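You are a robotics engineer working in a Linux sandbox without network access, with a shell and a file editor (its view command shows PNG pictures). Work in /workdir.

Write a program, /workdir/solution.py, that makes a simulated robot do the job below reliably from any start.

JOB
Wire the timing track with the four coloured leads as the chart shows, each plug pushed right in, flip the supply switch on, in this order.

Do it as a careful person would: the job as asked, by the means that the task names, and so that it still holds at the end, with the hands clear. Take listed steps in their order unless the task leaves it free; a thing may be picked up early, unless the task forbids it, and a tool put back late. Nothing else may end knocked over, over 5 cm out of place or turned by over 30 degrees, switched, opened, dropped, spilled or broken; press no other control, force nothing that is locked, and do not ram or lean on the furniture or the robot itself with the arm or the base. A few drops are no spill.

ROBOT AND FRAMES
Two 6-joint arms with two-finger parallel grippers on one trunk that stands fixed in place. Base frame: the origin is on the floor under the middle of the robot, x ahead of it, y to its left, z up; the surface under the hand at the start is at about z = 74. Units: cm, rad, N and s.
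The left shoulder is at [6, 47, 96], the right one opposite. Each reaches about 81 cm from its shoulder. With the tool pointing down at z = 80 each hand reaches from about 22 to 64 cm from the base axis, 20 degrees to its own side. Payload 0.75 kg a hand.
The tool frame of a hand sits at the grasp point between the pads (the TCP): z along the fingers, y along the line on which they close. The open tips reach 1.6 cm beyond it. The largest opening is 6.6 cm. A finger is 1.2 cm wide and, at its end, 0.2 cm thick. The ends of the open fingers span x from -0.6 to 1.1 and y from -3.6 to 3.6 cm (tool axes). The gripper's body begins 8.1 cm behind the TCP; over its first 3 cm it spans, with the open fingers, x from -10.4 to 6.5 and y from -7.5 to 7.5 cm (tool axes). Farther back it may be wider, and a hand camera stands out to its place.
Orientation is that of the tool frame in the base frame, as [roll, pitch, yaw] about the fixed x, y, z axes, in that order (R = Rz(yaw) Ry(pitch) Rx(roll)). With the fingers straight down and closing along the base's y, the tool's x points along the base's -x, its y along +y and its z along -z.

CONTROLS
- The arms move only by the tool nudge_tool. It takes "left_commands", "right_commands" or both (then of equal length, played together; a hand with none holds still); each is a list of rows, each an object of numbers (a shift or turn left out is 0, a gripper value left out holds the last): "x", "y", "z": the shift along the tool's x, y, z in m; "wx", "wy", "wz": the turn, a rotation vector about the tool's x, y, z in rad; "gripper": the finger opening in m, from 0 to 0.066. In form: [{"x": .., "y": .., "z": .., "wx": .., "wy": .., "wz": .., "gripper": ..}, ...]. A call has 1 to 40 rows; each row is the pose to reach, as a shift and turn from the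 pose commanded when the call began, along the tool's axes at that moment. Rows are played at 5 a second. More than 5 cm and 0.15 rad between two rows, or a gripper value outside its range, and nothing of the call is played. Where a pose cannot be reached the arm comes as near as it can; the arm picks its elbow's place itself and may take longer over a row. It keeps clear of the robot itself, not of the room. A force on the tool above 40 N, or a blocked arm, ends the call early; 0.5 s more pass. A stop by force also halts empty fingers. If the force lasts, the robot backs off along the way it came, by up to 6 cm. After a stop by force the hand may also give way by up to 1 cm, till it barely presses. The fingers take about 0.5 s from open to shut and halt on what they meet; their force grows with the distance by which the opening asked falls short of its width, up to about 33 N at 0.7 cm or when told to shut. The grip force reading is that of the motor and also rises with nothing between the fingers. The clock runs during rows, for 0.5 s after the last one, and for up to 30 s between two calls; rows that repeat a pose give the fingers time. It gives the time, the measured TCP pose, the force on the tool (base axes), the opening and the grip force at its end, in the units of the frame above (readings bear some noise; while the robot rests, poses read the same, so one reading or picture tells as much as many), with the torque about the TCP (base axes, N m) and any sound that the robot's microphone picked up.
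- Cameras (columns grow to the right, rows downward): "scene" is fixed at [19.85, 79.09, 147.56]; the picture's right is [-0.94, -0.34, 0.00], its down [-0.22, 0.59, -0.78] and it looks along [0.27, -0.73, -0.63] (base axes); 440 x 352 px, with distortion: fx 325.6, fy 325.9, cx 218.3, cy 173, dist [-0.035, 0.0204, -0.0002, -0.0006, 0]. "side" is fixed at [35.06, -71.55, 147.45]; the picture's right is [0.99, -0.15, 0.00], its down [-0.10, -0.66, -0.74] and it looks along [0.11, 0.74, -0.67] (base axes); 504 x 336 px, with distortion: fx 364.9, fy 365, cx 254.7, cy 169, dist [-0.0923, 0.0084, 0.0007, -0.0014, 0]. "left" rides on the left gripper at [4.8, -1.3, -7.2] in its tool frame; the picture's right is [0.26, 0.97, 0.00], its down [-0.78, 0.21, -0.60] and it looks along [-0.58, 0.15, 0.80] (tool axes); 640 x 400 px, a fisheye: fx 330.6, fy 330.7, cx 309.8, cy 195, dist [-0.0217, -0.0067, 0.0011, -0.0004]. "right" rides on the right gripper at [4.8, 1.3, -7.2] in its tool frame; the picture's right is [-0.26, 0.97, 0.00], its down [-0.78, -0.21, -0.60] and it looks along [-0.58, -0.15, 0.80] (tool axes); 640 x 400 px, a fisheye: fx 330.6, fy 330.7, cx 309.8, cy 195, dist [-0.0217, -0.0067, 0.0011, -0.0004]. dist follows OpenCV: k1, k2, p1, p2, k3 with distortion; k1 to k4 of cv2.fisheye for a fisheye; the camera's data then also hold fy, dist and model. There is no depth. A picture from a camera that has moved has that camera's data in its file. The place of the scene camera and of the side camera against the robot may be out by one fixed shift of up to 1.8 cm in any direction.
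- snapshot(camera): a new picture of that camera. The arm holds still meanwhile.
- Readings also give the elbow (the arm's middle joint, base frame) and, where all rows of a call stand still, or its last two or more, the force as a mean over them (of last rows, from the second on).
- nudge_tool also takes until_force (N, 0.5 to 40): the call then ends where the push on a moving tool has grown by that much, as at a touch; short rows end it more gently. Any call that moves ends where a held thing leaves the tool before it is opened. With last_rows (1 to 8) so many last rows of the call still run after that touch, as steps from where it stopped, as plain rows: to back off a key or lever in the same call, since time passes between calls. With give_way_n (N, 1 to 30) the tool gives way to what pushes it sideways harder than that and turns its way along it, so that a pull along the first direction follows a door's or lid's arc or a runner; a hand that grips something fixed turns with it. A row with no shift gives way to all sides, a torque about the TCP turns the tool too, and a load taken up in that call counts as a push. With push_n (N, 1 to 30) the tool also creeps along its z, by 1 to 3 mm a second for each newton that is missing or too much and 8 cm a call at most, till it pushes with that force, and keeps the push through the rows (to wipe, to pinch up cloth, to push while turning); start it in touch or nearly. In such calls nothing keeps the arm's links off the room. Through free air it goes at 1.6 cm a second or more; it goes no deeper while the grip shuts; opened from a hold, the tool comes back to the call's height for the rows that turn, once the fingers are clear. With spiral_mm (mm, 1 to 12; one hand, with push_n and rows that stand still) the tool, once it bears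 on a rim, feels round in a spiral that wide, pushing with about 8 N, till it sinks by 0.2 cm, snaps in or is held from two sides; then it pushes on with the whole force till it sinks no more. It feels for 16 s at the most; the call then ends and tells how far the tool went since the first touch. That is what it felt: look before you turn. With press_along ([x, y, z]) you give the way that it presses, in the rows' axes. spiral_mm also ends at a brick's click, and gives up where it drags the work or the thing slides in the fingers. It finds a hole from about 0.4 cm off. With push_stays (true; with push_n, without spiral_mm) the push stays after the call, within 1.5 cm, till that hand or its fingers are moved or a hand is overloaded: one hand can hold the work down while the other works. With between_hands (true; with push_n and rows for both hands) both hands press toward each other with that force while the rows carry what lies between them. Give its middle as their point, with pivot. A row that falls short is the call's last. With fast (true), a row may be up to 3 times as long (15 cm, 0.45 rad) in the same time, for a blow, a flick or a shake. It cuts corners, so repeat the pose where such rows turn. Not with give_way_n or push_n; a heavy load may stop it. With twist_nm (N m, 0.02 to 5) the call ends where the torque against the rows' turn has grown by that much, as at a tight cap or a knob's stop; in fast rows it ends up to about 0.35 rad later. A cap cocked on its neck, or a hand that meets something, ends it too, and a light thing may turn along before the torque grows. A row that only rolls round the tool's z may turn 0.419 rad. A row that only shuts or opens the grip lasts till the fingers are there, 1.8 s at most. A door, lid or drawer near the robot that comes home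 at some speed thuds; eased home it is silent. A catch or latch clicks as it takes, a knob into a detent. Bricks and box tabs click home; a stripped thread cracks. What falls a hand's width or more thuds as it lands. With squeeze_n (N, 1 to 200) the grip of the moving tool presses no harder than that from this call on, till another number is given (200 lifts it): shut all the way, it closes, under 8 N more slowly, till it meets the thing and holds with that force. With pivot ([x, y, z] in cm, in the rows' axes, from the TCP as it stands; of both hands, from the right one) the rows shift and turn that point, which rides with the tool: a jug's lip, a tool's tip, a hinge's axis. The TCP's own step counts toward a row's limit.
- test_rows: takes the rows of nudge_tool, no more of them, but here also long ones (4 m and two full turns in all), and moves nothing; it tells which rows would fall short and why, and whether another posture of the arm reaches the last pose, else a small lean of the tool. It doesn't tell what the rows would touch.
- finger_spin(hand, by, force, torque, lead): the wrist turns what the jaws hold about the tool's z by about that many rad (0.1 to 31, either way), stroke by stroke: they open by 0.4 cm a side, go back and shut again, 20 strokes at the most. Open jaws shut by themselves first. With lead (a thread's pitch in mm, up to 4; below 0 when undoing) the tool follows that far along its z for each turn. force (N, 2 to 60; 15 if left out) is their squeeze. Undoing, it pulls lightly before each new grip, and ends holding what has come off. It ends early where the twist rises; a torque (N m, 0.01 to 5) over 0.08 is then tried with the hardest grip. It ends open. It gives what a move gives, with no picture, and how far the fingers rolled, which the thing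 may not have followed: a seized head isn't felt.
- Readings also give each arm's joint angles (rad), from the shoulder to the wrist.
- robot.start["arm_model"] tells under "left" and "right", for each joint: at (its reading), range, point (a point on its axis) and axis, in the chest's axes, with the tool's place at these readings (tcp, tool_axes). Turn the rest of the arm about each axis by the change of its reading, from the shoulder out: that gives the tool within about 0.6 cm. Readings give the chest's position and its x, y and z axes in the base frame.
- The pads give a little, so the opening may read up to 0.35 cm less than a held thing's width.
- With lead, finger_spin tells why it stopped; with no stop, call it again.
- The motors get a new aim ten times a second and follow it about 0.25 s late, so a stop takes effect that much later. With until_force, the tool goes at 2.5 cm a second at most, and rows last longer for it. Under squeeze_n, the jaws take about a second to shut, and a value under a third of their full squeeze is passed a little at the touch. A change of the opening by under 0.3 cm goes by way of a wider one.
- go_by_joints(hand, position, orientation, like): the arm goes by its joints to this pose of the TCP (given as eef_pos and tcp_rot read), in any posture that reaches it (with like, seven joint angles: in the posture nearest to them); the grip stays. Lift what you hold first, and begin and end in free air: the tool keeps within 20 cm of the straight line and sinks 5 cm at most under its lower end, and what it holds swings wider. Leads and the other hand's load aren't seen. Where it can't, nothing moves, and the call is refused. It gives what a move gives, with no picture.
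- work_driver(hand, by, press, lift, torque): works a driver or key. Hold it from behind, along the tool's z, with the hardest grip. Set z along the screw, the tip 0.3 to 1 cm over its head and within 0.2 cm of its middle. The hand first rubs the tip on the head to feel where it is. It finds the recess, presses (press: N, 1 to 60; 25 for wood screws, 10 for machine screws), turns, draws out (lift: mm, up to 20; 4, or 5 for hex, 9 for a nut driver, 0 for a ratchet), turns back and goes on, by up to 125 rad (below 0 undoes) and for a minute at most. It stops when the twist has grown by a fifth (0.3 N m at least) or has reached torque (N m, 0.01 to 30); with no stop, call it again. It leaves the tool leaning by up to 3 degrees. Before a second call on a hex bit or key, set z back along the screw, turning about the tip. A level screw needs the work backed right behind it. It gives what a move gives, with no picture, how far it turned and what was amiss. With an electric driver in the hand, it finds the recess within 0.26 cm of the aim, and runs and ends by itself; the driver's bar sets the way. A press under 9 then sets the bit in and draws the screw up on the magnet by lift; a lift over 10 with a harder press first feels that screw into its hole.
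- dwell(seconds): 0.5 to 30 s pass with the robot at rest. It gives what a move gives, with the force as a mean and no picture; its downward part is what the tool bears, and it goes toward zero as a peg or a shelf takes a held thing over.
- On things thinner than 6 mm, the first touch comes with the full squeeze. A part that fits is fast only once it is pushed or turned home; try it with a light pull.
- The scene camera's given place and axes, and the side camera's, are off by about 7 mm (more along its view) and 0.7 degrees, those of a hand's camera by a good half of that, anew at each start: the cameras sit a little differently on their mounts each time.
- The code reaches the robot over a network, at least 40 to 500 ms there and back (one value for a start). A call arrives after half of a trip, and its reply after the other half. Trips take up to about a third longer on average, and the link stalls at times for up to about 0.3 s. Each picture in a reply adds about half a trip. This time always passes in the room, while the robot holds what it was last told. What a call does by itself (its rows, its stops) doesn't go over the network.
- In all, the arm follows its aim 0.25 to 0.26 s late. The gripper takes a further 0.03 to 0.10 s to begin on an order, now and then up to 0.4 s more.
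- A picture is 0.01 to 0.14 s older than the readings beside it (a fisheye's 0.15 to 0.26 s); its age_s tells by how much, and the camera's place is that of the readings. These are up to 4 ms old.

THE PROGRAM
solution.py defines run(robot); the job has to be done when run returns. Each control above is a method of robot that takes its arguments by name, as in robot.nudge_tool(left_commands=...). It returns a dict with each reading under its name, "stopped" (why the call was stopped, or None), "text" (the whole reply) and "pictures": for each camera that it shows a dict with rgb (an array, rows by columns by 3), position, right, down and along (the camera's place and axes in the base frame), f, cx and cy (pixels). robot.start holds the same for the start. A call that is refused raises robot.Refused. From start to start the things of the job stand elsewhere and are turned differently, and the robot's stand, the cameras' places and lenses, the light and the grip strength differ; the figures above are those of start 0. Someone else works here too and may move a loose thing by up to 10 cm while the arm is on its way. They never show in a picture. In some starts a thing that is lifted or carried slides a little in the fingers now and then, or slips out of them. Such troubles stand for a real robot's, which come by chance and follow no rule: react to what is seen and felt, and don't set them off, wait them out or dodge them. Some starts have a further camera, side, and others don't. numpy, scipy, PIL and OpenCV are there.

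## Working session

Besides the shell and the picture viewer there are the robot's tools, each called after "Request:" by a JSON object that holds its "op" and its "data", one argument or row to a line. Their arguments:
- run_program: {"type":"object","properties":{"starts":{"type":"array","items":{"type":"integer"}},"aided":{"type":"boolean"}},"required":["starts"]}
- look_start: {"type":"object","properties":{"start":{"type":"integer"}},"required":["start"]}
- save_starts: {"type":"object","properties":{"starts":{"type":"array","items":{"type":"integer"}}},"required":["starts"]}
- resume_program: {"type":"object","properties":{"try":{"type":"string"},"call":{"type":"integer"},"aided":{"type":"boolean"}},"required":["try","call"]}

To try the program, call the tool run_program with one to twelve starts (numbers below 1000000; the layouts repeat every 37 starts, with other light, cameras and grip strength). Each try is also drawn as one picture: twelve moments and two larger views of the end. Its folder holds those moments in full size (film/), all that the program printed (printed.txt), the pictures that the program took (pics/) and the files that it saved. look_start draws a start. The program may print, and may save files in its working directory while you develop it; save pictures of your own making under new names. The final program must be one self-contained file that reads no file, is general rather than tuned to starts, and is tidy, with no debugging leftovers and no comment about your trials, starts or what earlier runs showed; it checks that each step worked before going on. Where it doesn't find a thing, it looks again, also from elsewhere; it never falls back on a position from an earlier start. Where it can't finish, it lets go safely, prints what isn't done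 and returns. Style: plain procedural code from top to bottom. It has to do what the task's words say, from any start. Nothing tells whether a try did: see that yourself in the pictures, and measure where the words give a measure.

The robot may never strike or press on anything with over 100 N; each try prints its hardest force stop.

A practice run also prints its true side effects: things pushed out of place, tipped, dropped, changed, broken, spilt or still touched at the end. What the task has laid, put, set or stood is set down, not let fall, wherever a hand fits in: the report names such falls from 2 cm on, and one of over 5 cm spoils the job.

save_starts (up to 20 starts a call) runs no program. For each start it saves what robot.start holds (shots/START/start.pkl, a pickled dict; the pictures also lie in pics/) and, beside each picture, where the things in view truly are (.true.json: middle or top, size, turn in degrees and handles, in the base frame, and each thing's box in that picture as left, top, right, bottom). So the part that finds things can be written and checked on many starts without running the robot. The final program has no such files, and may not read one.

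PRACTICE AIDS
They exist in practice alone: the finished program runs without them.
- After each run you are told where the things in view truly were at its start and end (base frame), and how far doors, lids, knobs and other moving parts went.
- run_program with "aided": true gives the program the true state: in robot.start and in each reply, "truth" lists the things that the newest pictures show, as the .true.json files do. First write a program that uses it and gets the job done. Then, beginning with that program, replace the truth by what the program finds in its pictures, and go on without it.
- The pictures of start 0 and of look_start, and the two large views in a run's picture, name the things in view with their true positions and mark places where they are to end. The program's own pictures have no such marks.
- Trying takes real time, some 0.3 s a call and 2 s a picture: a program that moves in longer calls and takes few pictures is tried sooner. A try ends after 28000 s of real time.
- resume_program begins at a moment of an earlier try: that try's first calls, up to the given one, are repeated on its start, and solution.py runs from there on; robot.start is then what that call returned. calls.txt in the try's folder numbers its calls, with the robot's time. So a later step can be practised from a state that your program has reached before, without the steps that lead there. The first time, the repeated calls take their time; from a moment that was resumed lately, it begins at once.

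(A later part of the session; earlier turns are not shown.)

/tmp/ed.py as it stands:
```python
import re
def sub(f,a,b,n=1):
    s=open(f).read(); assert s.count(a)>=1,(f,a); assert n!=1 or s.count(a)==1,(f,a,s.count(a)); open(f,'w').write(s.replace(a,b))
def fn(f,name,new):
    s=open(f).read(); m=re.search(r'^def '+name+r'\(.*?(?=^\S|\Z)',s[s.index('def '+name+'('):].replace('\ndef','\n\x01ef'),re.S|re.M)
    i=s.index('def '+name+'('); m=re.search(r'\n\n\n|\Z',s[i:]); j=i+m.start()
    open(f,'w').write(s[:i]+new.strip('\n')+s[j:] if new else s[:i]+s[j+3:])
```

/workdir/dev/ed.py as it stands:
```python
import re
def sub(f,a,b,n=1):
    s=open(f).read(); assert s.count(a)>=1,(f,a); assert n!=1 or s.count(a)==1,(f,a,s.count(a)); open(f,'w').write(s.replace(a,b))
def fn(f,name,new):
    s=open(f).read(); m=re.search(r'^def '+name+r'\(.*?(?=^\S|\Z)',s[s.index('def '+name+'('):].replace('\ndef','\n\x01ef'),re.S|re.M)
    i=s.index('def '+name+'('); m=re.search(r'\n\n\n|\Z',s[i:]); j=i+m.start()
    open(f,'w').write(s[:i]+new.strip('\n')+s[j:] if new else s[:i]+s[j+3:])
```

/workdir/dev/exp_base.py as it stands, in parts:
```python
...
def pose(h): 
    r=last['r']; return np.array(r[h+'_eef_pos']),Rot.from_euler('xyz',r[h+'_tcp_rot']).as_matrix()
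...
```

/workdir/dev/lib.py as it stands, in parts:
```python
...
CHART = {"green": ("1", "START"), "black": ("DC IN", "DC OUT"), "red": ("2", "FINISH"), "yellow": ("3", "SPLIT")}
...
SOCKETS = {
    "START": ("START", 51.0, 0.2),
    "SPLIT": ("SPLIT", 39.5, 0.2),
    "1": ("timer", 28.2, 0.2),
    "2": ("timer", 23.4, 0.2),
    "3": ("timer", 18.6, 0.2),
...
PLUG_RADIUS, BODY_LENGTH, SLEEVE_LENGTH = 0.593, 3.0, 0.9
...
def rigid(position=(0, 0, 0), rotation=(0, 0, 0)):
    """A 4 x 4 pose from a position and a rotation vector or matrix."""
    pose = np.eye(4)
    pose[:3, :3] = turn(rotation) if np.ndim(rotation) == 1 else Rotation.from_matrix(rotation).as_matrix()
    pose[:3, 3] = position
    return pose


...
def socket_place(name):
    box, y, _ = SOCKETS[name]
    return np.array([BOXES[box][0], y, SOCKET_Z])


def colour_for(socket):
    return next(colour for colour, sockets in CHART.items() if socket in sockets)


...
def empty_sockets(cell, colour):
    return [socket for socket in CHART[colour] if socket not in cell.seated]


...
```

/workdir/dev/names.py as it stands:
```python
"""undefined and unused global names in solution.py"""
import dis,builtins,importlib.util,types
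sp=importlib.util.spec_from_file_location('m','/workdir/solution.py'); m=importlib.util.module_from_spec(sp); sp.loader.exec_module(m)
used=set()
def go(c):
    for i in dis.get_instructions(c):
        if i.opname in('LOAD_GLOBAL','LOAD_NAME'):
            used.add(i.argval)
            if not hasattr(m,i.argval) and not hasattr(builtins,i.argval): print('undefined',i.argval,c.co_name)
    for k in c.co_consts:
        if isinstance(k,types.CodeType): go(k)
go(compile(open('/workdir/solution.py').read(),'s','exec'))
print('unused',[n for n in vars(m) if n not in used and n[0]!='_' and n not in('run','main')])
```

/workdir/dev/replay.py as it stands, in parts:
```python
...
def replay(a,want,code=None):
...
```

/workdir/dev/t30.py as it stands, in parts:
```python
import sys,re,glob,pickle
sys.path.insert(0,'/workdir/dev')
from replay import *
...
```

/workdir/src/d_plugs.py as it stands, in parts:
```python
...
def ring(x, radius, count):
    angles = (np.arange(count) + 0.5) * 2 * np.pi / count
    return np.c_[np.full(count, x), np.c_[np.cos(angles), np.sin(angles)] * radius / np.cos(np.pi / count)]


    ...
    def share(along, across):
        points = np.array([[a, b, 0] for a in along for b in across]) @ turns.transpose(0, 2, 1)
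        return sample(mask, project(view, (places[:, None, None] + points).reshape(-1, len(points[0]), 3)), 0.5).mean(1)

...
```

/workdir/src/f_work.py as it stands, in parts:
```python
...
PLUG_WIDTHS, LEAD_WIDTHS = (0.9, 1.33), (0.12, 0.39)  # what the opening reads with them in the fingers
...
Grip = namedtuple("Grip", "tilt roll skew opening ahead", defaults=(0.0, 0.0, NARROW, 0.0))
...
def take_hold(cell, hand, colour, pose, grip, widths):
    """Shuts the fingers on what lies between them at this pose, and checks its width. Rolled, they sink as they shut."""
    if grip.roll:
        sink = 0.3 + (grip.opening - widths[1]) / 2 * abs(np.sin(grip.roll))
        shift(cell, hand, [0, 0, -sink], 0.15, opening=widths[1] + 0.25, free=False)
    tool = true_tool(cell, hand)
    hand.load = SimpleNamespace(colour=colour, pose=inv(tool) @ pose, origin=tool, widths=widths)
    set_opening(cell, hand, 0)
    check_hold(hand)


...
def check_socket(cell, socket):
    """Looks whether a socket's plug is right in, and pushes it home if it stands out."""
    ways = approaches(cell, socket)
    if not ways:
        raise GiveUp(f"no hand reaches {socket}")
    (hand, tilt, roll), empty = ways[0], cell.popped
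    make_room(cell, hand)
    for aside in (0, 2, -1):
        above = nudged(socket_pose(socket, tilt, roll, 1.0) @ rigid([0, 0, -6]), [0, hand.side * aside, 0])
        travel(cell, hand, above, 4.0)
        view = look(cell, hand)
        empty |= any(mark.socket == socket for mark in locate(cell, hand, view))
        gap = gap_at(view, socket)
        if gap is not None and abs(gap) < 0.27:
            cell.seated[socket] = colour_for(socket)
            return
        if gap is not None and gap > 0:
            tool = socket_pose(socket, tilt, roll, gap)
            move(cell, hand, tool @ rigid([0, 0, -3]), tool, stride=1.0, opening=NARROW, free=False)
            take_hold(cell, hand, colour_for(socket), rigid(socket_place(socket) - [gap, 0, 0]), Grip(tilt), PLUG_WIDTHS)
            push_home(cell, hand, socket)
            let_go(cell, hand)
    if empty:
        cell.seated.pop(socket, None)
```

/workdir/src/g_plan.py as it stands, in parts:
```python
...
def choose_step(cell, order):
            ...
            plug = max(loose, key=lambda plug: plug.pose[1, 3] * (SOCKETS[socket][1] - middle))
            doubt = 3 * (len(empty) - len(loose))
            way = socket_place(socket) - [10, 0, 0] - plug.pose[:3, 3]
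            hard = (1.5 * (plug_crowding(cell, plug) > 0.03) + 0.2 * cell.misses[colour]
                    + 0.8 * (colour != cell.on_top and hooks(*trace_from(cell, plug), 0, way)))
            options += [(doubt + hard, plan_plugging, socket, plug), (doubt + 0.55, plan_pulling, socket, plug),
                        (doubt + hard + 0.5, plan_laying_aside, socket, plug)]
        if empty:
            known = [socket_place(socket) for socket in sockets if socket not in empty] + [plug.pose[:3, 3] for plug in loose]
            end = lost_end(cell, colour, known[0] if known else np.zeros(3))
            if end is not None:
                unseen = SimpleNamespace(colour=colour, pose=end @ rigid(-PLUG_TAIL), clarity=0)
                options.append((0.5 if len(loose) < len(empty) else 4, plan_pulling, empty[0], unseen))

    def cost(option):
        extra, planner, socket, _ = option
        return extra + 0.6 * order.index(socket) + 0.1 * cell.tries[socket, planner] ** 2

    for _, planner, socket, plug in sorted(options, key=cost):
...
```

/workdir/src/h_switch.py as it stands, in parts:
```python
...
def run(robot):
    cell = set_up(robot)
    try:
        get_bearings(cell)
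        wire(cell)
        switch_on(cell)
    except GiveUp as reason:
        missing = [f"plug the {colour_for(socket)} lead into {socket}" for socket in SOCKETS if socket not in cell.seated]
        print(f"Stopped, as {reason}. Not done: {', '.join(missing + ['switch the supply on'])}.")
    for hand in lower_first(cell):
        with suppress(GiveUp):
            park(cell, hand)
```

```bash
cd /workdir; cat src/c_see.py src/d_plugs.py
```

```text
# ---------------------------------------------------------------- pictures

def given_pose(picture):
    return rigid(picture["position"], np.transpose([picture["right"], picture["down"], picture["along"]]))


def project(view, points, pose=None):
    """Pixels of points, seen from the view's own pose or another."""
    x, y, z = np.moveaxis(carry(inv(view.pose if pose is None else pose), points), -1, 0)
    lens = view.lens
    k = lens.get("dist", np.zeros(5))
    if lens.get("model") == "fisheye":
        radius = np.hypot(x, y) + 1e-9
        angle = np.arctan2(radius, z)
        square = np.minimum(angle, 1.5) ** 2
        scale = angle * (1 + square * (k[0] + square * (k[1] + square * (k[2] + square * k[3])))) / radius
    else:
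        z = np.maximum(z, 1e-3)
        square = np.minimum((x * x + y * y) / z ** 2, 1.5)
        scale = (1 + square * (k[0] + square * (k[1] + square * k[4]))) / z
    return np.stack([lens["f"] * scale * x + lens["cx"], lens.get("fy", lens["f"]) * scale * y + lens["cy"]], -1)


def sample(image, pixels, outside=0):
    """The image's values at pixels, given as rows by columns by 2."""
    pixels = np.clip(pixels, -1e4, 1e4).astype(np.float32)
    return cv2.remap(image.astype(np.float32, copy=False), pixels, None, cv2.INTER_LINEAR, borderValue=outside)


def shadow(view, solids, pose=None, margin=0):
    """The mask of the pixels that convex solids, given by their corners, cover."""
    mask = np.zeros(view.grey.shape, np.uint8)
    for corners in solids:
        parts = np.linspace(0, 0.5, 4)[:, None, None, None]
        points = corners[None, :, None] * parts + corners[None, None] * (1 - parts)
        pixels = np.clip(project(view, points.reshape(-1, 3), pose), -2000, 2000)
        cv2.fillConvexPoly(mask, cv2.convexHull(np.round(pixels * 8).astype(np.int32)), 1, shift=3)
    return grown(mask, margin)


def grown(mask, margin):
    disc = cv2.getStructuringElement(cv2.MORPH_ELLIPSE, (2 * margin + 1, 2 * margin + 1))
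    return cv2.dilate(mask.astype(np.uint8), disc) > 0


def finger_points(points, side, width):
    return (points + [0, width / 2, 0]) * [1, side, 1]


def make_view(picture, pose):
    rgb = picture["rgb"].astype(np.float32)
    lens = {key: value for key, value in picture.items() if key != "rgb"}
    grey = cv2.cvtColor(rgb, cv2.COLOR_RGB2GRAY)
    return SimpleNamespace(rgb=rgb, grey=grey, lens=lens, pose=pose, hidden=np.zeros(grey.shape, bool))


def white_balanced(view, places):
    """The view's colours as parts of the white that it shows at these places on the table."""
    pixels = project(view, places)
    table = sample(view.rgb, pixels)[sample(view.hidden, pixels, 1) < 0.01]
    if len(table) < 100:
        table = view.rgb[~view.hidden]
    bright = table.sum(1)
    return view.rgb / np.median(table[bright >= np.median(bright)], axis=0)


def look(cell, hand):
    """A new picture of the hand's camera, with the pixels that its nearer finger and both fingers hide."""
    picture = cell.robot.snapshot(camera=hand.name)["pictures"][hand.name]
    view = make_view(picture, true_tool(cell, hand) @ hand.mount)
    mask_fingers(view, hand)
    sort_colours(view)
    trace_view(view, hand)  #D
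    return view


def mask_fingers(view, hand):
    near, far = (shadow(view, [finger_points(part, side, hand.width) for part in FINGER_PARTS], hand.mount, 2)
                 for side in (-hand.side, hand.side))
    rows, columns = np.indices(view.grey.shape)
    rim = np.hypot(columns - view.lens["cx"], rows - view.lens["cy"]) > 0.98 * view.lens["f"]
    view.near_finger, view.hidden = near, near | far | rim


def find_edges(image, pixels, normals, reach):
    """Along each normal: how far away the image falls most steeply, and how steeply (per pixel).

    In a colour image, the fall is that from the colour at the inner end to the one at the outer end.
    """
    steps = np.arange(-reach - 1, reach + 1.01, 0.25)
    profiles = sample(image, pixels[:, None] + steps[:, None] * normals[:, None])
    if profiles.ndim == 3:
        contrast = profiles[:, :4].mean(1) - profiles[:, -4:].mean(1)
        profiles = np.einsum("nsc,nc->ns", profiles, contrast / (norm(contrast, axis=1)[:, None] + 1e-6))
    fall = -4 * ndimage.gaussian_filter1d(profiles, 2.5, axis=1, order=1, mode="nearest")[:, 3:-3]
    best = fall.argmax(1)
    inside = (best > 0) & (best < fall.shape[1] - 1)
    return steps[3:-3][best], fall.max(1) * inside


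def fit_edges(pixels_at, guess, spread, found, normals, weights, tolerance):
    """The parameters, near zero within spread, that lay pixels_at(parameters) on the edges found."""
    for _ in range(4):
        pixels = pixels_at(guess)
        misses = ((found - pixels) * normals).sum(1)
        jacobian = np.stack([((pixels_at(guess + 1e-4 * unit) - pixels) * normals).sum(1) / 1e-4
                             for unit in np.eye(len(guess))], 1)
        trust = weights / (tolerance ** 2 * (1 + (misses / tolerance) ** 2 / 2) ** 2)
        information = jacobian.T * trust @ jacobian + np.diag(spread ** -2.0)
        guess = guess + np.linalg.solve(information, jacobian.T @ (trust * misses) - guess / spread ** 2)
    return guess, misses


def calibrate_mount(hand, view):
    """Finds how the camera sits on the hand from the outline of the open fingers. Tells whether that worked."""
    points, ahead = [], []
    for side in (1, -1):
        for (start, end), count in zip(finger_points(FINGER_EDGES, side, hand.width), (16, 5, 16)):
            points.append(np.linspace(start, end, count + 2)[1:-1])
            ahead.append(points[-1] + 1e-3 * side * (end - start))
    points, ahead = np.vstack(points), np.vstack(ahead)

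    def pixels_at(step, where=points):
        return project(view, where, nudged(hand.mount, step))

    def normals_at(step):
        along = pixels_at(step, ahead) - pixels_at(step)
        return along[:, ::-1] * [1, -1] / norm(along, axis=1)[:, None]

    soft = cv2.GaussianBlur(np.minimum(view.grey, 140), (0, 0), 2)
    shifts = np.mgrid[-1:1.01:0.125, -1:1.01:0.125, -1.2:1.21:0.2].reshape(3, -1).T
    pixels, normals = project(view, points - shifts[:, None], hand.mount), normals_at(np.zeros(6))
    contrast = sample(soft, pixels + 4 * normals) - sample(soft, pixels - 4 * normals)
    step = np.r_[shifts[contrast.mean(1).argmax()], 0, 0, 0]
    spread = np.array([0.4, 0.4, 0.4, 0.004, 0.004, 0.004])
    for reach in (7, 3, 2):
        pixels, normals = pixels_at(step), normals_at(step)
        away, steepness = find_edges(-view.grey, pixels, normals, reach)
        step, misses = fit_edges(pixels_at, step, spread, pixels + away[:, None] * normals, normals,
                                 steepness > 6, reach / 4)
    if np.mean((steepness > 6) & (abs(misses) < 0.8)) < 0.75:
        return False
    hand.mount = nudged(hand.mount, step)
    return True


# ---------------------------------------------------------------- finding the boxes

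def lay_out(text):
    """The letters of a text as lists of strokes, about the middle of its base line, one unit high."""
    letters, x = [], 0
    for index, letter in enumerate(text):
        width, strokes = GLYPHS[letter]
        if strokes:
            letters.append([np.array([point.split(",") for point in stroke.split()], float) + [x, 0]
                            for stroke in strokes.split("|")])
        x += width + KERNING.get(text[index:index + 2], 0)
    return [[(stroke - [x / 2, 0]) / 40 for stroke in strokes] for strokes in letters]


def draw_fronts():
    """For each box a drawing of its front, and the marks on it (letters and sockets) to look for."""
    fronts, fine, border = [], 4 * PRINT_SCALE, 3.0
    for box, (x, middle, width, height) in BOXES.items():
        corner = np.array([middle + width / 2 + border, height + border])
        size = np.round(np.array([width + 2 * border, height + 2 * border]) * PRINT_SCALE).astype(int)
        ink = np.zeros(4 * size[::-1], np.uint8)
        marks = []
        for _, text, y, z, tall in (label for label in LABELS if label[0] == box):
            for strokes in lay_out(text):
                strokes = [stroke * [-tall, tall] + [y, z] for stroke in strokes]
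                lines = [np.round(((corner - stroke) * fine + 1.5) * 8).astype(np.int32) for stroke in strokes]
                cv2.polylines(ink, lines, False, 255, round(0.18 * tall * fine), shift=3)
                ends = np.vstack(strokes)
                marks.append((np.r_[x, (ends.min(0) + ends.max(0)) / 2], None))
        drawing = ink.astype(np.float32) / 255
        z, y = corner[::-1, None, None] - (np.indices(drawing.shape) - 1.5) / fine
        for name, (owner, place, radius) in SOCKETS.items():
            if owner == box:
                distance = np.hypot(y - place, z - SOCKET_Z)
                ring, hole = (0.1, -0.5) if box in ("timer", "supply") else (0.45, -0.1)
                drawing[distance < radius + 0.11] = ring
                drawing[distance < radius] = hole
                marks.append((socket_place(name), name))
        plain = (abs(y - middle) < width / 2 - 0.25) & (z > 0.3) & (z < height - 0.2)
        fronts.append(SimpleNamespace(
            corner=np.r_[x, corner], marks=marks, plain=plain[::4, ::4],
            drawing=cv2.resize(drawing, None, fx=0.25, fy=0.25, interpolation=cv2.INTER_AREA)))
    return fronts


def match_mark(view, hidden, front, place, socket, doubt):
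    """Looks for a mark as far around its place as the doubt about the camera's pose asks.

    Gives its shift on the front, the noise of that, and how the shift depends on the camera's pose.
    """
    ray = place - view.pose[:3, 3]
    grain = norm(ray) / view.lens["f"] * np.hypot(1, ray[1:] / ray[0])
    if ray[0] < 0.45 * norm(ray) or grain.max() > (0.12 if socket else 0.17):
        return None
    jacobian = np.c_[-ray[1:] / ray[0], np.eye(2)] @ np.c_[-np.eye(3), cross_matrix(ray)]
    search = np.clip(3.5 * np.sqrt(np.diag(jacobian @ doubt @ jacobian.T).max()), 0.25, 7.0)
    if socket and search > 1.5:
        return None
    half = [0.56, 0.56] if socket else [np.clip(1.5 * search, 0.64, 2.0), 0.8]
    (wide, tall), reach = np.round(np.array(half) * PRINT_SCALE).astype(int), int(search * PRINT_SCALE)
    column, row = np.round((front.corner - place)[1:] * PRINT_SCALE).astype(int)
    skip = 2 if search > 1.5 else 1
    reach -= reach % skip
    rows, columns = np.mgrid[row - tall - reach:row + tall + reach + 1:skip,
                             column - wide - reach:column + wide + reach + 1:skip]
    if not -100 < project(view, place)[0] < view.grey.shape[1] + 100:
        return None
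    pixels = project(view, front.corner - np.dstack([0 * rows, columns, rows]) / PRINT_SCALE)
    seen = (sample(hidden, pixels, 1) < 0.01).astype(np.float32)
    if not seen.any():
        return None
    blur = np.maximum(0.9 * grain * PRINT_SCALE, skip - 0.4)
    window = np.s_[row - tall:row + tall + 1:skip, column - wide:column + wide + 1:skip]
    pattern = cv2.GaussianBlur(front.drawing, (0, 0), sigmaX=blur[0], sigmaY=blur[1])[window]
    scores = masked_correlation(sample(view.grey, pixels), seen, pattern, front.plain[window].astype(np.float32))
    v, u = np.unravel_index(scores.argmax(), scores.shape)
    near = scores[max(v - 1, 0):v + 2, max(u - 1, 0):u + 2]
    if scores[v, u] < 0.7 or near.shape != (3, 3) or near.min() == 0:
        return None
    mixed = (near[0, 2] + near[2, 0] - near[0, 0] - near[2, 2]) / 4
    bend = np.array([[2 * near[1, 1] - near[1, 0] - near[1, 2], mixed],
                     [mixed, 2 * near[1, 1] - near[0, 1] - near[2, 1]]])
    if np.linalg.eigvalsh(bend)[0] < 0.002:
        return None
    peak = np.array([u, v]) + np.linalg.solve(bend, [near[1, 2] - near[1, 0], near[2, 1] - near[0, 1]]) / 2
    noise = np.diag((0.006 if socket else 0.015) ** 2 + (0.15 * grain) ** 2 + (0.02 * search) ** 2)
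    noise += 0.15 * (1 - scores[v, u]) * inv(bend) * (skip / PRINT_SCALE) ** 2
    return SimpleNamespace(shift=(reach - peak * skip) / PRINT_SCALE, noise=noise, jacobian=jacobian,
                           score=scores[v, u], socket=socket, place=place)


def masked_correlation(image, seen, pattern, valid):
    """Normalised correlation over the pixels that count in both; 0 where too little of the pattern is seen."""
    def total(a, b):
        return cv2.matchTemplate(a * seen, b * valid, cv2.TM_CCORR).astype(float)

    image = image - image[seen > 0].mean()
    count = np.maximum(total(seen, valid), 1)
    image_sum, pattern_sum = total(image, valid), total(seen, pattern)
    image_power = total(image ** 2, valid) - image_sum ** 2 / count
    pattern_power = total(seen, pattern ** 2) - pattern_sum ** 2 / count
    product = total(image, pattern) - image_sum * pattern_sum / count
    enough = (pattern_power > 0.45 * valid.sum() * pattern[valid > 0].var()) & (image_power > 4 * count)
    return np.where(enough, product / np.sqrt(np.maximum(image_power * pattern_power, 1e-6)), 0)


def consensus(matches, step, doubt):
    """The change of the camera's pose that most matches agree on, its covariance, and these matches."""
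    best = (np.zeros(6), doubt, [])
    matches = sorted(matches, key=lambda match: -match.score)
    for seed in matches[:8]:
        mean, cov, agreed = np.zeros(6), doubt, []
        for match in [seed] + [other for other in matches if other is not seed]:
            surprise = match.shift + match.jacobian @ (step - mean)
            weight = inv(match.jacobian @ cov @ match.jacobian.T + match.noise)
            if surprise @ weight @ surprise < 16:
                gain = cov @ match.jacobian.T @ weight
                mean, cov = mean + gain @ surprise, cov - gain @ match.jacobian @ cov
                agreed.append(match)
        if sum(match.score ** 4 for match in agreed) > sum(match.score ** 4 for match in best[2]):
            best = (mean, cov, agreed)
    return best


def locate(cell, hand, view, covered=False):
    """Corrects the view's pose and the arm's calibration by the print in the picture. Gives the marks used."""
    expected = true_tool(cell, hand) @ hand.mount
    jacobian = np.stack([step_between(expected, true_tool(cell, hand, cell.state + 1e-4 * unit) @ hand.mount) / 1e-4
                         for unit in np.eye(len(cell.state))], 1)
    doubt = left = jacobian @ cell.cov @ jacobian.T
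    hidden, step = (view.hidden | covered).astype(np.float32), np.zeros(6)
    for attempt in range(4):
        view.pose = nudged(expected, step)
        matches = [match_mark(view, hidden, front, place, socket, left)
                   for front in cell.fronts for place, socket in front.marks]
        before = step
        step, left, agreed = consensus([match for match in matches if match], step, doubt)
        if not agreed or (attempt and norm((step - before) * [1, 1, 1, 15, 15, 15]) < 0.1):
            break
    if len(agreed) < (2 if np.trace(doubt[:3, :3]) < 0.3 else 5):
        view.pose = expected
        return []
    gain = cell.cov @ jacobian.T @ inv(doubt)
    cell.state += gain @ step
    cell.cov -= gain @ (doubt - left) @ gain.T
    cell.cov = (cell.cov + cell.cov.T) / 2
    view.pose = nudged(expected, step)
    cell.state[hand.play] += step_between(true_tool(cell, hand), view.pose @ inv(hand.mount))
    cell.cov[hand.play, hand.play] += np.diag((0.15 * PLAY_SPREAD) ** 2)
    return agreed


def find_timer(cell, pictures):
    """Sets the boxes' frame roughly, from the teal timer in these pictures. Tells whether it's seen."""
    _, middle, width, height = BOXES["timer"]
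    x, y = np.mgrid[25:85:0.5, -45:45:0.5]
    table, votes = np.dstack([x, y, 0 * x + TABLE_HEIGHT]), np.zeros(x.shape, np.float32)
    for picture in pictures:
        view = make_view(picture, given_pose(picture))
        red, green, blue = np.moveaxis(cv2.GaussianBlur(white_balanced(view, table[:50]), (0, 0), 1), -1, 0)
        teal = (red < 0.9 * green - 0.07) & (blue > green) & (blue < 1.3 * green)
        for part in (0.1, 0.5, 0.9):
            votes += sample(teal, project(view, table + [0, 0, part * height])) / 3
    inner, outer = (ndimage.uniform_filter(votes, (round(2 * BOX_DEPTH) + rim, round(2 * width) + rim), mode="constant")
                    for rim in (0, 40))
    best = np.unravel_index((inner - outer).argmax(), votes.shape)
    found = inner[best] - outer[best] > 0.3
    cell.timer_fit = inner - outer  #D
    if found:
        cell.state[:3] = x[best] - BOX_DEPTH / 2, y[best] - middle, TABLE_HEIGHT
    return found


# ---------------------------------------------------------------- finding the plugs

TINTS = {"green": (-0.25, 1.0, -0.75), "yellow": (0.1, 0.9, -1.0), "red": (1.0, -0.9, -0.1)}
PLUG_MIDDLE = np.array([-BODY_LENGTH / 2, 0.0, 0.0])
ON_TABLE = np.array([0.4, 0.4, 0.06, 0.15, 0.04, 0.12])  # how far a plug's pose may be out, in its own axes


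def sort_colours(view):
    """Marks the pixels of each lead's colour."""
    x, y = np.mgrid[TABLE_X[0]:TABLE_X[1]:0.5, TABLE_Y[0]:TABLE_Y[1]:0.5]
    view.balanced = white_balanced(view, np.dstack([x, y, 0 * x]))
    red, green, blue = np.moveaxis(cv2.GaussianBlur(view.balanced, (0, 0), 0.7), -1, 0)
    top = np.maximum(np.maximum(red, green), blue)
    tints = np.array([green - np.maximum(red, blue), np.minimum(red, green) - blue, red - np.maximum(green, blue)])
    tinted = tints.max(0) > 0.16 * top + 0.03
    view.colours = {name: tinted & (tints.argmax(0) == index) for index, name in enumerate(TINTS)}
    height = max(view.pose[2, 3], 5)
    surroundings = np.ones((int(2.5 * view.lens["f"] / height) | 1,) * 2)
    dark = top < (0.47 + 0.0025 * height) * np.clip(cv2.morphologyEx(top, cv2.MORPH_CLOSE, surroundings), 0.6, 1)
    margin = round(0.35 * view.lens["f"] / height)
    glints = ~grown(~grown(dark & ~tinted & ~view.hidden, margin), margin) & (top < 0.75)
    view.colours["black"] = ~tinted & (dark | glints)


def ring(x, radius, count):
    angles = (np.arange(count) + 0.5) * 2 * np.pi / count
    return np.c_[np.full(count, x), np.c_[np.cos(angles), np.sin(angles)] * radius / np.cos(np.pi / count)]


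def plug_solids(colour):
    """The corners of a plug's body, its sleeve, the first bit of its lead, and its pin."""
    back, end = -BODY_LENGTH, -BODY_LENGTH - SLEEVE_LENGTH
    length, radius = PINS[colour]
    return [np.r_[ring(0, PLUG_RADIUS, 8), ring(back, PLUG_RADIUS, 8)], np.r_[ring(back, 0.38, 16), ring(end, 0.28, 16)],
            np.r_[ring(end, 0.22, 8), ring(end - 1.2, 0.3, 8)], np.r_[ring(0, radius, 8), ring(length, radius, 8)]]


def plug_outline(view, colour, pose):
    """Points of the plug (own axes) on the outline of its body and sleeve, and the outline's normals there."""
    solids = plug_solids(colour)
    pixels = [project(view, carry(pose, corners)).astype(np.float32) for corners in solids]
    hulls = [cv2.convexHull(corners, returnPoints=False)[:, 0] for corners in pixels]
    points, normals = [], []
    for part in (0, 1):
        for start, end in zip(hulls[part], np.roll(hulls[part], -1)):
            along = pixels[part][end] - pixels[part][start]
            count = int(min(norm(along) / 2.5, 30))
            points += list(np.linspace(solids[part][start], solids[part][end], 2 * count + 1)[1::2])
            normals += [[along[1], -along[0], part]] * count
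    points, normals = np.reshape(points, (-1, 3)), np.reshape(normals, (-1, 3))
    free = [all(cv2.pointPolygonTest(pixels[other][hulls[other]], tuple(pixel), True) < -1.5
                for other in range(4) if other != part)
            for pixel, part in zip(project(view, carry(pose, points)), normals[:, 2])]
    return points[free], normals[free, :2] / norm(normals[free, :2], axis=1)[:, None]


def fit_plug(view, colour, pose, spread, search=True):
    """Lays a plug's outline on the picture, from a pose that is right within spread.

    Gives the pose, and the share of the outline in view that lies on an edge.
    """
    def pose_at(step):
        return pose @ rigid(PLUG_MIDDLE + step[:3], step[3:]) @ rigid(-PLUG_MIDDLE)

    if colour == "black":
        image, hidden, faint = -np.sqrt(np.minimum(view.balanced.mean(2), 0.9)), view.hidden, 0.012
    else:
        image, hidden, faint = view.balanced @ np.float32(TINTS[colour]), view.near_finger, 0.02
    others = np.any([view.colours[name] for name in TINTS if name != colour], axis=0)
    hidden, step = grown(hidden | grown(others, 1), 1).astype(np.float32), np.zeros(6)
    points, normals = plug_outline(view, colour, pose)
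    if search and len(points):
        draws = np.random.default_rng(0).normal(size=(2000, 6)) * np.linspace(0, 1.8, 2000)[:, None] ** 0.5
        turns = Rotation.from_rotvec(draws[:, 3:] * spread[3:] * [0, 1, 1]).as_matrix()
        places = (points - PLUG_MIDDLE) @ turns.transpose(0, 2, 1) + (PLUG_MIDDLE + draws[:, :3] * spread[:3])[:, None]
        pixels = project(view, carry(pose, places))
        soft = cv2.GaussianBlur(image, (0, 0), 2)
        contrast = (sample(soft, pixels - 3 * normals) - sample(soft, pixels + 3 * normals)) / faint
        scores = (np.tanh(contrast / 8) * (1 - sample(hidden, pixels, 1))).mean(1) - 0.004 * (draws ** 2).sum(1)
        step = draws[scores.argmax()] * spread * [1, 1, 1, 0, 1, 1]
    for reach in (6, 4, 2, 2):
        points, normals = plug_outline(view, colour, pose_at(step))
        pixels = project(view, carry(pose_at(step), points))
        seen = sample(hidden, pixels[None], 1)[0] < 0.01 if len(points) else []
        if sum(seen) < max(8, 0.2 * len(points)):
            return pose, 0.0
        points, pixels, normals = points[seen], pixels[seen], normals[seen]
        away, steepness = find_edges(image, pixels, normals, reach)
        step, misses = fit_edges(lambda guess: project(view, carry(pose_at(guess), points)), step, spread,
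                                 pixels + away[:, None] * normals, normals, 0.4 * (steepness > faint), reach / 4)
    return pose_at(step), np.mean((steepness > faint) & (abs(misses) < 1.0))


def spot_plugs(view, colour):
    """The plugs of this colour that lie on the table in this view, the clearest first."""
    mask = view.colours[colour].astype(np.float32)
    mask[np.any([view.hidden] + [view.colours[name] for name in CHART if name != colour], axis=0)] = 0.5
    x, y = np.mgrid[TABLE_X[0]:TABLE_X[1]:0.2, TABLE_Y[0]:TABLE_Y[1]:0.2]
    places = np.dstack([x, y, 0 * x + PLUG_RADIUS])
    rays = places - view.pose[:3, 3]
    plan = (sample(mask, project(view, places)) > 0.6) & (norm(rays[..., :2], axis=2) < -1.6 * rays[..., 2])
    depth = 0.2 * cv2.distanceTransform(plan.astype(np.uint8), cv2.DIST_L2, 5)
    places = places[(depth > 0.45) & (cv2.dilate(depth, np.ones((9, 9))) < 1.5)]
    places = places[distance_to_obstacles(places) > 0]
    places = places[::len(places) // 500 + 1]
    if not len(places):
        return []
    yaws = np.arange(48) * np.pi / 24
    turns = Rotation.from_euler("z", yaws[:, None]).as_matrix()

    def share(along, across):
        points = np.array([[a, b, 0] for a in along for b in across]) @ turns.transpose(0, 2, 1)
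        return sample(mask, project(view, (places[:, None, None] + points).reshape(-1, len(points[0]), 3)), 0.5).mean(1)

    body, tail = share((-1.3, -0.7, 0, 0.7, 1.3), (-0.45, 0, 0.45)), share((1.9, 2.4, 2.8, 3.2) * -np.ones(4), (-0.1, 0.1))
    around = share((-1.2, 0, 1.2), (-1.1, 1.1)) + share((-3.0, -2.4, 2.1), (-0.6, 0.6)) + share((2.8, 3.3), (-0.1, 0.1))
    scores = (2 * body + tail - 0.6 * around).reshape(len(places), -1) / 3
    plugs = []
    while scores.max() > 0.75 and len(plugs) < 3:
        place, yaw = np.unravel_index(scores.argmax(), scores.shape)
        pose, match = fit_plug(view, colour, rigid(places[place], turns[yaw]) @ rigid(-PLUG_MIDDLE), ON_TABLE, False)
        if match > 0.4:
            plugs.append(SimpleNamespace(colour=colour, pose=pose, clarity=scores[place, yaw] + 0.2 * match))
        scores[norm(places - places[place], axis=1) < 3.5] = 0
    return sorted(plugs, key=lambda plug: -plug.clarity)


def find_lead(view, colour, spot, close):
    """The place and direction of a lead that lies by itself on the table near a spot, or None.

    From close by, the fingers' shadows can't be told from a black neighbour.
    """
    along, across = np.mgrid[-1.2:1.21:0.1, -1.4:1.41:0.05]
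    points = np.dstack([along, across, 0 * along])
    pixels = project(view, carry(spot, points))
    found, grey = sample(view.colours[colour] & ~view.hidden, pixels) > 0.5, sample(view.balanced.mean(2), pixels)
    if colour == "black" and found.any():
        found &= grey < np.percentile(grey[found], 15) + 0.08
    points = points[found]
    if len(points) < 60 or np.ptp(points[:, 0]) < 1.0:
        return None
    slope, offset = np.polyfit(points[:, 0], points[:, 1], 1)
    others = np.any([view.colours[name] for name in (TINTS if close else CHART) if name != colour], axis=0)
    beside = sample(others & ~grown(view.hidden, 4), pixels)[abs(across - offset - slope * along) < 0.8].mean()
    say('beside', beside)  #D
    if np.std(points[:, 1] - slope * points[:, 0]) > 0.25 or beside > 0.04:
        return None
    return spot @ rigid([0, offset, 0], [0, 0, np.arctan(slope)])
```

```bash
cd /workdir; awk 'length>120 && !/#D$/ {print FILENAME":"FNR": "length}' src/*.py; python3 dev/names.py; cat dev/build.sh; cat dev/dry.py | head -30
```

```text
src/d_plugs.py:34: 121
src/d_plugs.py:115: 123
src/f_work.py:60: 121
src/f_work.py:331: 121
src/g_plan.py:180: 126
src/h_switch.py:45: 122
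unused []
#!/bin/bash
# build.sh [extra tails]: solution.py = program + dev tail + extras ; build.sh final: the clean program
cd /workdir; cat src/*.py dev/tail.py > dev/lib.py
if [ "$1" = final ]; then cat src/*.py | grep -v '#D$' > solution.py; cp dev/lib.py dev/hist/$(date +%s).py; exit; fi
cat dev/lib.py > solution.py
for f in "$@"; do cat dev/$f >> solution.py; done
mkdir -p dev/hist; cp solution.py dev/hist/$(date +%s).py
"""dry run against an ideal arm with old pictures: catches typos"""
import sys,pickle,os,importlib.util,numpy as np
sp=importlib.util.spec_from_file_location('m','/workdir/solution.py'); m=importlib.util.module_from_spec(sp); sp.loader.exec_module(m)
from types import SimpleNamespace
st=pickle.load(open('/workdir/shots/0/start.pkl','rb'))
class R:
    class Refused(Exception): pass
    start=st
    def __init__(s): s.c=m.set_up(SimpleNamespace(start=st)); s.r=dict(st,stopped=None,text='')
    def put(s,h,T):
        h.aim=T; q=m.solve_joints(h,T,h.joints); h.joints=q
        s.r=dict(s.r); s.r[h.name+'_eef_pos']=T[:3,3].tolist(); s.r[h.name+'_tcp_rot']=m.Rotation.from_matrix(T[:3,:3]).as_euler('xyz'); s.r[h.name+'_joint angles']=np.insert(q,2,0)
    def nudge_tool(s,**k):
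        for h in s.c.hands:
            A=h.aim
            for x in k.get(h.name+'_commands',[]): s.put(h,A@m.rigid([100*x[c] for c in 'xyz'],[x['w'+c] for c in 'xyz']))
        return s.r
    def go_by_joints(s,hand,position,orientation,like): s.put(s.c.hands[hand=='right'],m.rigid(position,m.Rotation.from_euler('xyz',orientation).as_matrix())); return s.r
    def snapshot(s,camera): return st
os.chdir('/tmp'); os.environ['KEEP']='1'; m.run(R())
```

```bash
cd /workdir/src; python3 - <<'E'
import sys; sys.path.insert(0,'/workdir/dev')
from ed import *
sub('d_plugs.py','''    return [np.r_[ring(0, PLUG_RADIUS, 8), ring(back, PLUG_RADIUS, 8)], np.r_[ring(back, 0.38, 16), ring(end, 0.28, 16)],
            np.r_[ring(end, 0.22, 8), ring(end - 1.2, 0.3, 8)], np.r_[ring(0, radius, 8), ring(length, radius, 8)]]''',
'''    return [np.r_[ring(0, PLUG_RADIUS, 8), ring(back, PLUG_RADIUS, 8)],
            np.r_[ring(back, 0.38, 16), ring(end, 0.28, 16)],
            np.r_[ring(end, 0.22, 8), ring(end - 1.2, 0.3, 8)],
            np.r_[ring(0, radius, 8), ring(length, radius, 8)]]''')
sub('d_plugs.py','''    body, tail = share((-1.3, -0.7, 0, 0.7, 1.3), (-0.45, 0, 0.45)), share((1.9, 2.4, 2.8, 3.2) * -np.ones(4), (-0.1, 0.1))
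    around = share((-1.2, 0, 1.2), (-1.1, 1.1)) + share((-3.0, -2.4, 2.1), (-0.6, 0.6)) + share((2.8, 3.3), (-0.1, 0.1))
''','''    body = share((-1.3, -0.7, 0, 0.7, 1.3), (-0.45, 0, 0.45))
    tail = share((-1.9, -2.4, -2.8, -3.2), (-0.1, 0.1))
    around = share((-1.2, 0, 1.2), (-1.1, 1.1)) + share((-3.0, -2.4, 2.1), (-0.6, 0.6)) + share((2.8, 3.3), (-0.1, 0.1))
''')
sub('f_work.py','''"""Shuts the fingers on what lies between them at this pose, and checks its width. Rolled, they sink as they shut."""''','''"""Shuts the fingers on what lies between them at this pose and checks its width. Rolled, they sink as they shut."""''')
sub('f_work.py','''            take_hold(cell, hand, colour_for(socket), rigid(socket_place(socket) - [gap, 0, 0]), Grip(tilt), PLUG_WIDTHS)
''','''            plug = rigid(socket_place(socket) - [gap, 0, 0])
            take_hold(cell, hand, colour_for(socket), plug, Grip(tilt), PLUG_WIDTHS)
''')
sub('g_plan.py','''            known = [socket_place(socket) for socket in sockets if socket not in empty] + [plug.pose[:3, 3] for plug in loose]
''','''            known = [socket_place(socket) for socket in sockets if socket not in empty]
            known += [plug.pose[:3, 3] for plug in loose]
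''')
sub('h_switch.py','''        missing = [f"plug the {colour_for(socket)} lead into {socket}" for socket in SOCKETS if socket not in cell.seated]
''','''        missing = [f"plug the {colour} lead into {socket}" for colour in CHART for socket in empty_sockets(cell, colour)]
''')
E
cd ..; awk 'length>120 && !/#D$/ {print FILENAME":"FNR": "length}' src/*.py; dev/build.sh; cd dev; timeout 300 python3 dry.py 2>&1 | tail -3
```

```text
src/h_switch.py:45: 121
Stopped, as the boxes aren't to be seen. Not done: plug the green lead into 1, plug the green lead into START, plug the black lead into DC IN, plug the black lead into DC OUT, plug the red lead into 2, plug the red lead into FINISH, plug the yellow lead into 3, plug the yellow lead into SPLIT, switch the supply on.
```

```bash
cd /workdir/src; python3 - <<'E'
import sys; sys.path.insert(0,'/workdir/dev')
from ed import *
sub('h_switch.py','''        missing = [f"plug the {colour} lead into {socket}" for colour in CHART for socket in empty_sockets(cell, colour)]
''','''        missing = [f"plug the {colour} lead into {socket}"
                   for colour in CHART for socket in empty_sockets(cell, colour)]
''')
E
cd ..; dev/build.sh; cat > dev/again.py <<'E'
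"""again.py RUN: replays a whole run with the present solution.py; tells where it diverges"""
import sys
sys.path.insert(0,'/workdir/dev')
from replay import *
m=replay(sys.argv[1],{9999},'/workdir/solution.py'); print('replayed')
E
time python3 dev/again.py 039_start278 | tail -3; tail -4 /tmp/trace.txt
```

```text
replayed
341 lamp 40
342   mv r 10 tip [-19.32 -26.12  28.86] yaw 15 err [ 0.01  0.09 -0.06] F [6. 4. 2.] w 6.59   
342 END real 32 cpu 33 sim 481.10
342 state [55.22 -7.82 74.03  0.  ] [-0.2  0.1 -0.2  0.1 -0.1  1.7] [-0.3 -0.1  0.2  0.9 -1.2 -1.5] [ 5.12 -0.89 -7.5 ] [ 4.89  1.11 -6.87]
real	0m32.983s
user	0m32.674s
sys	0m0.369s
```

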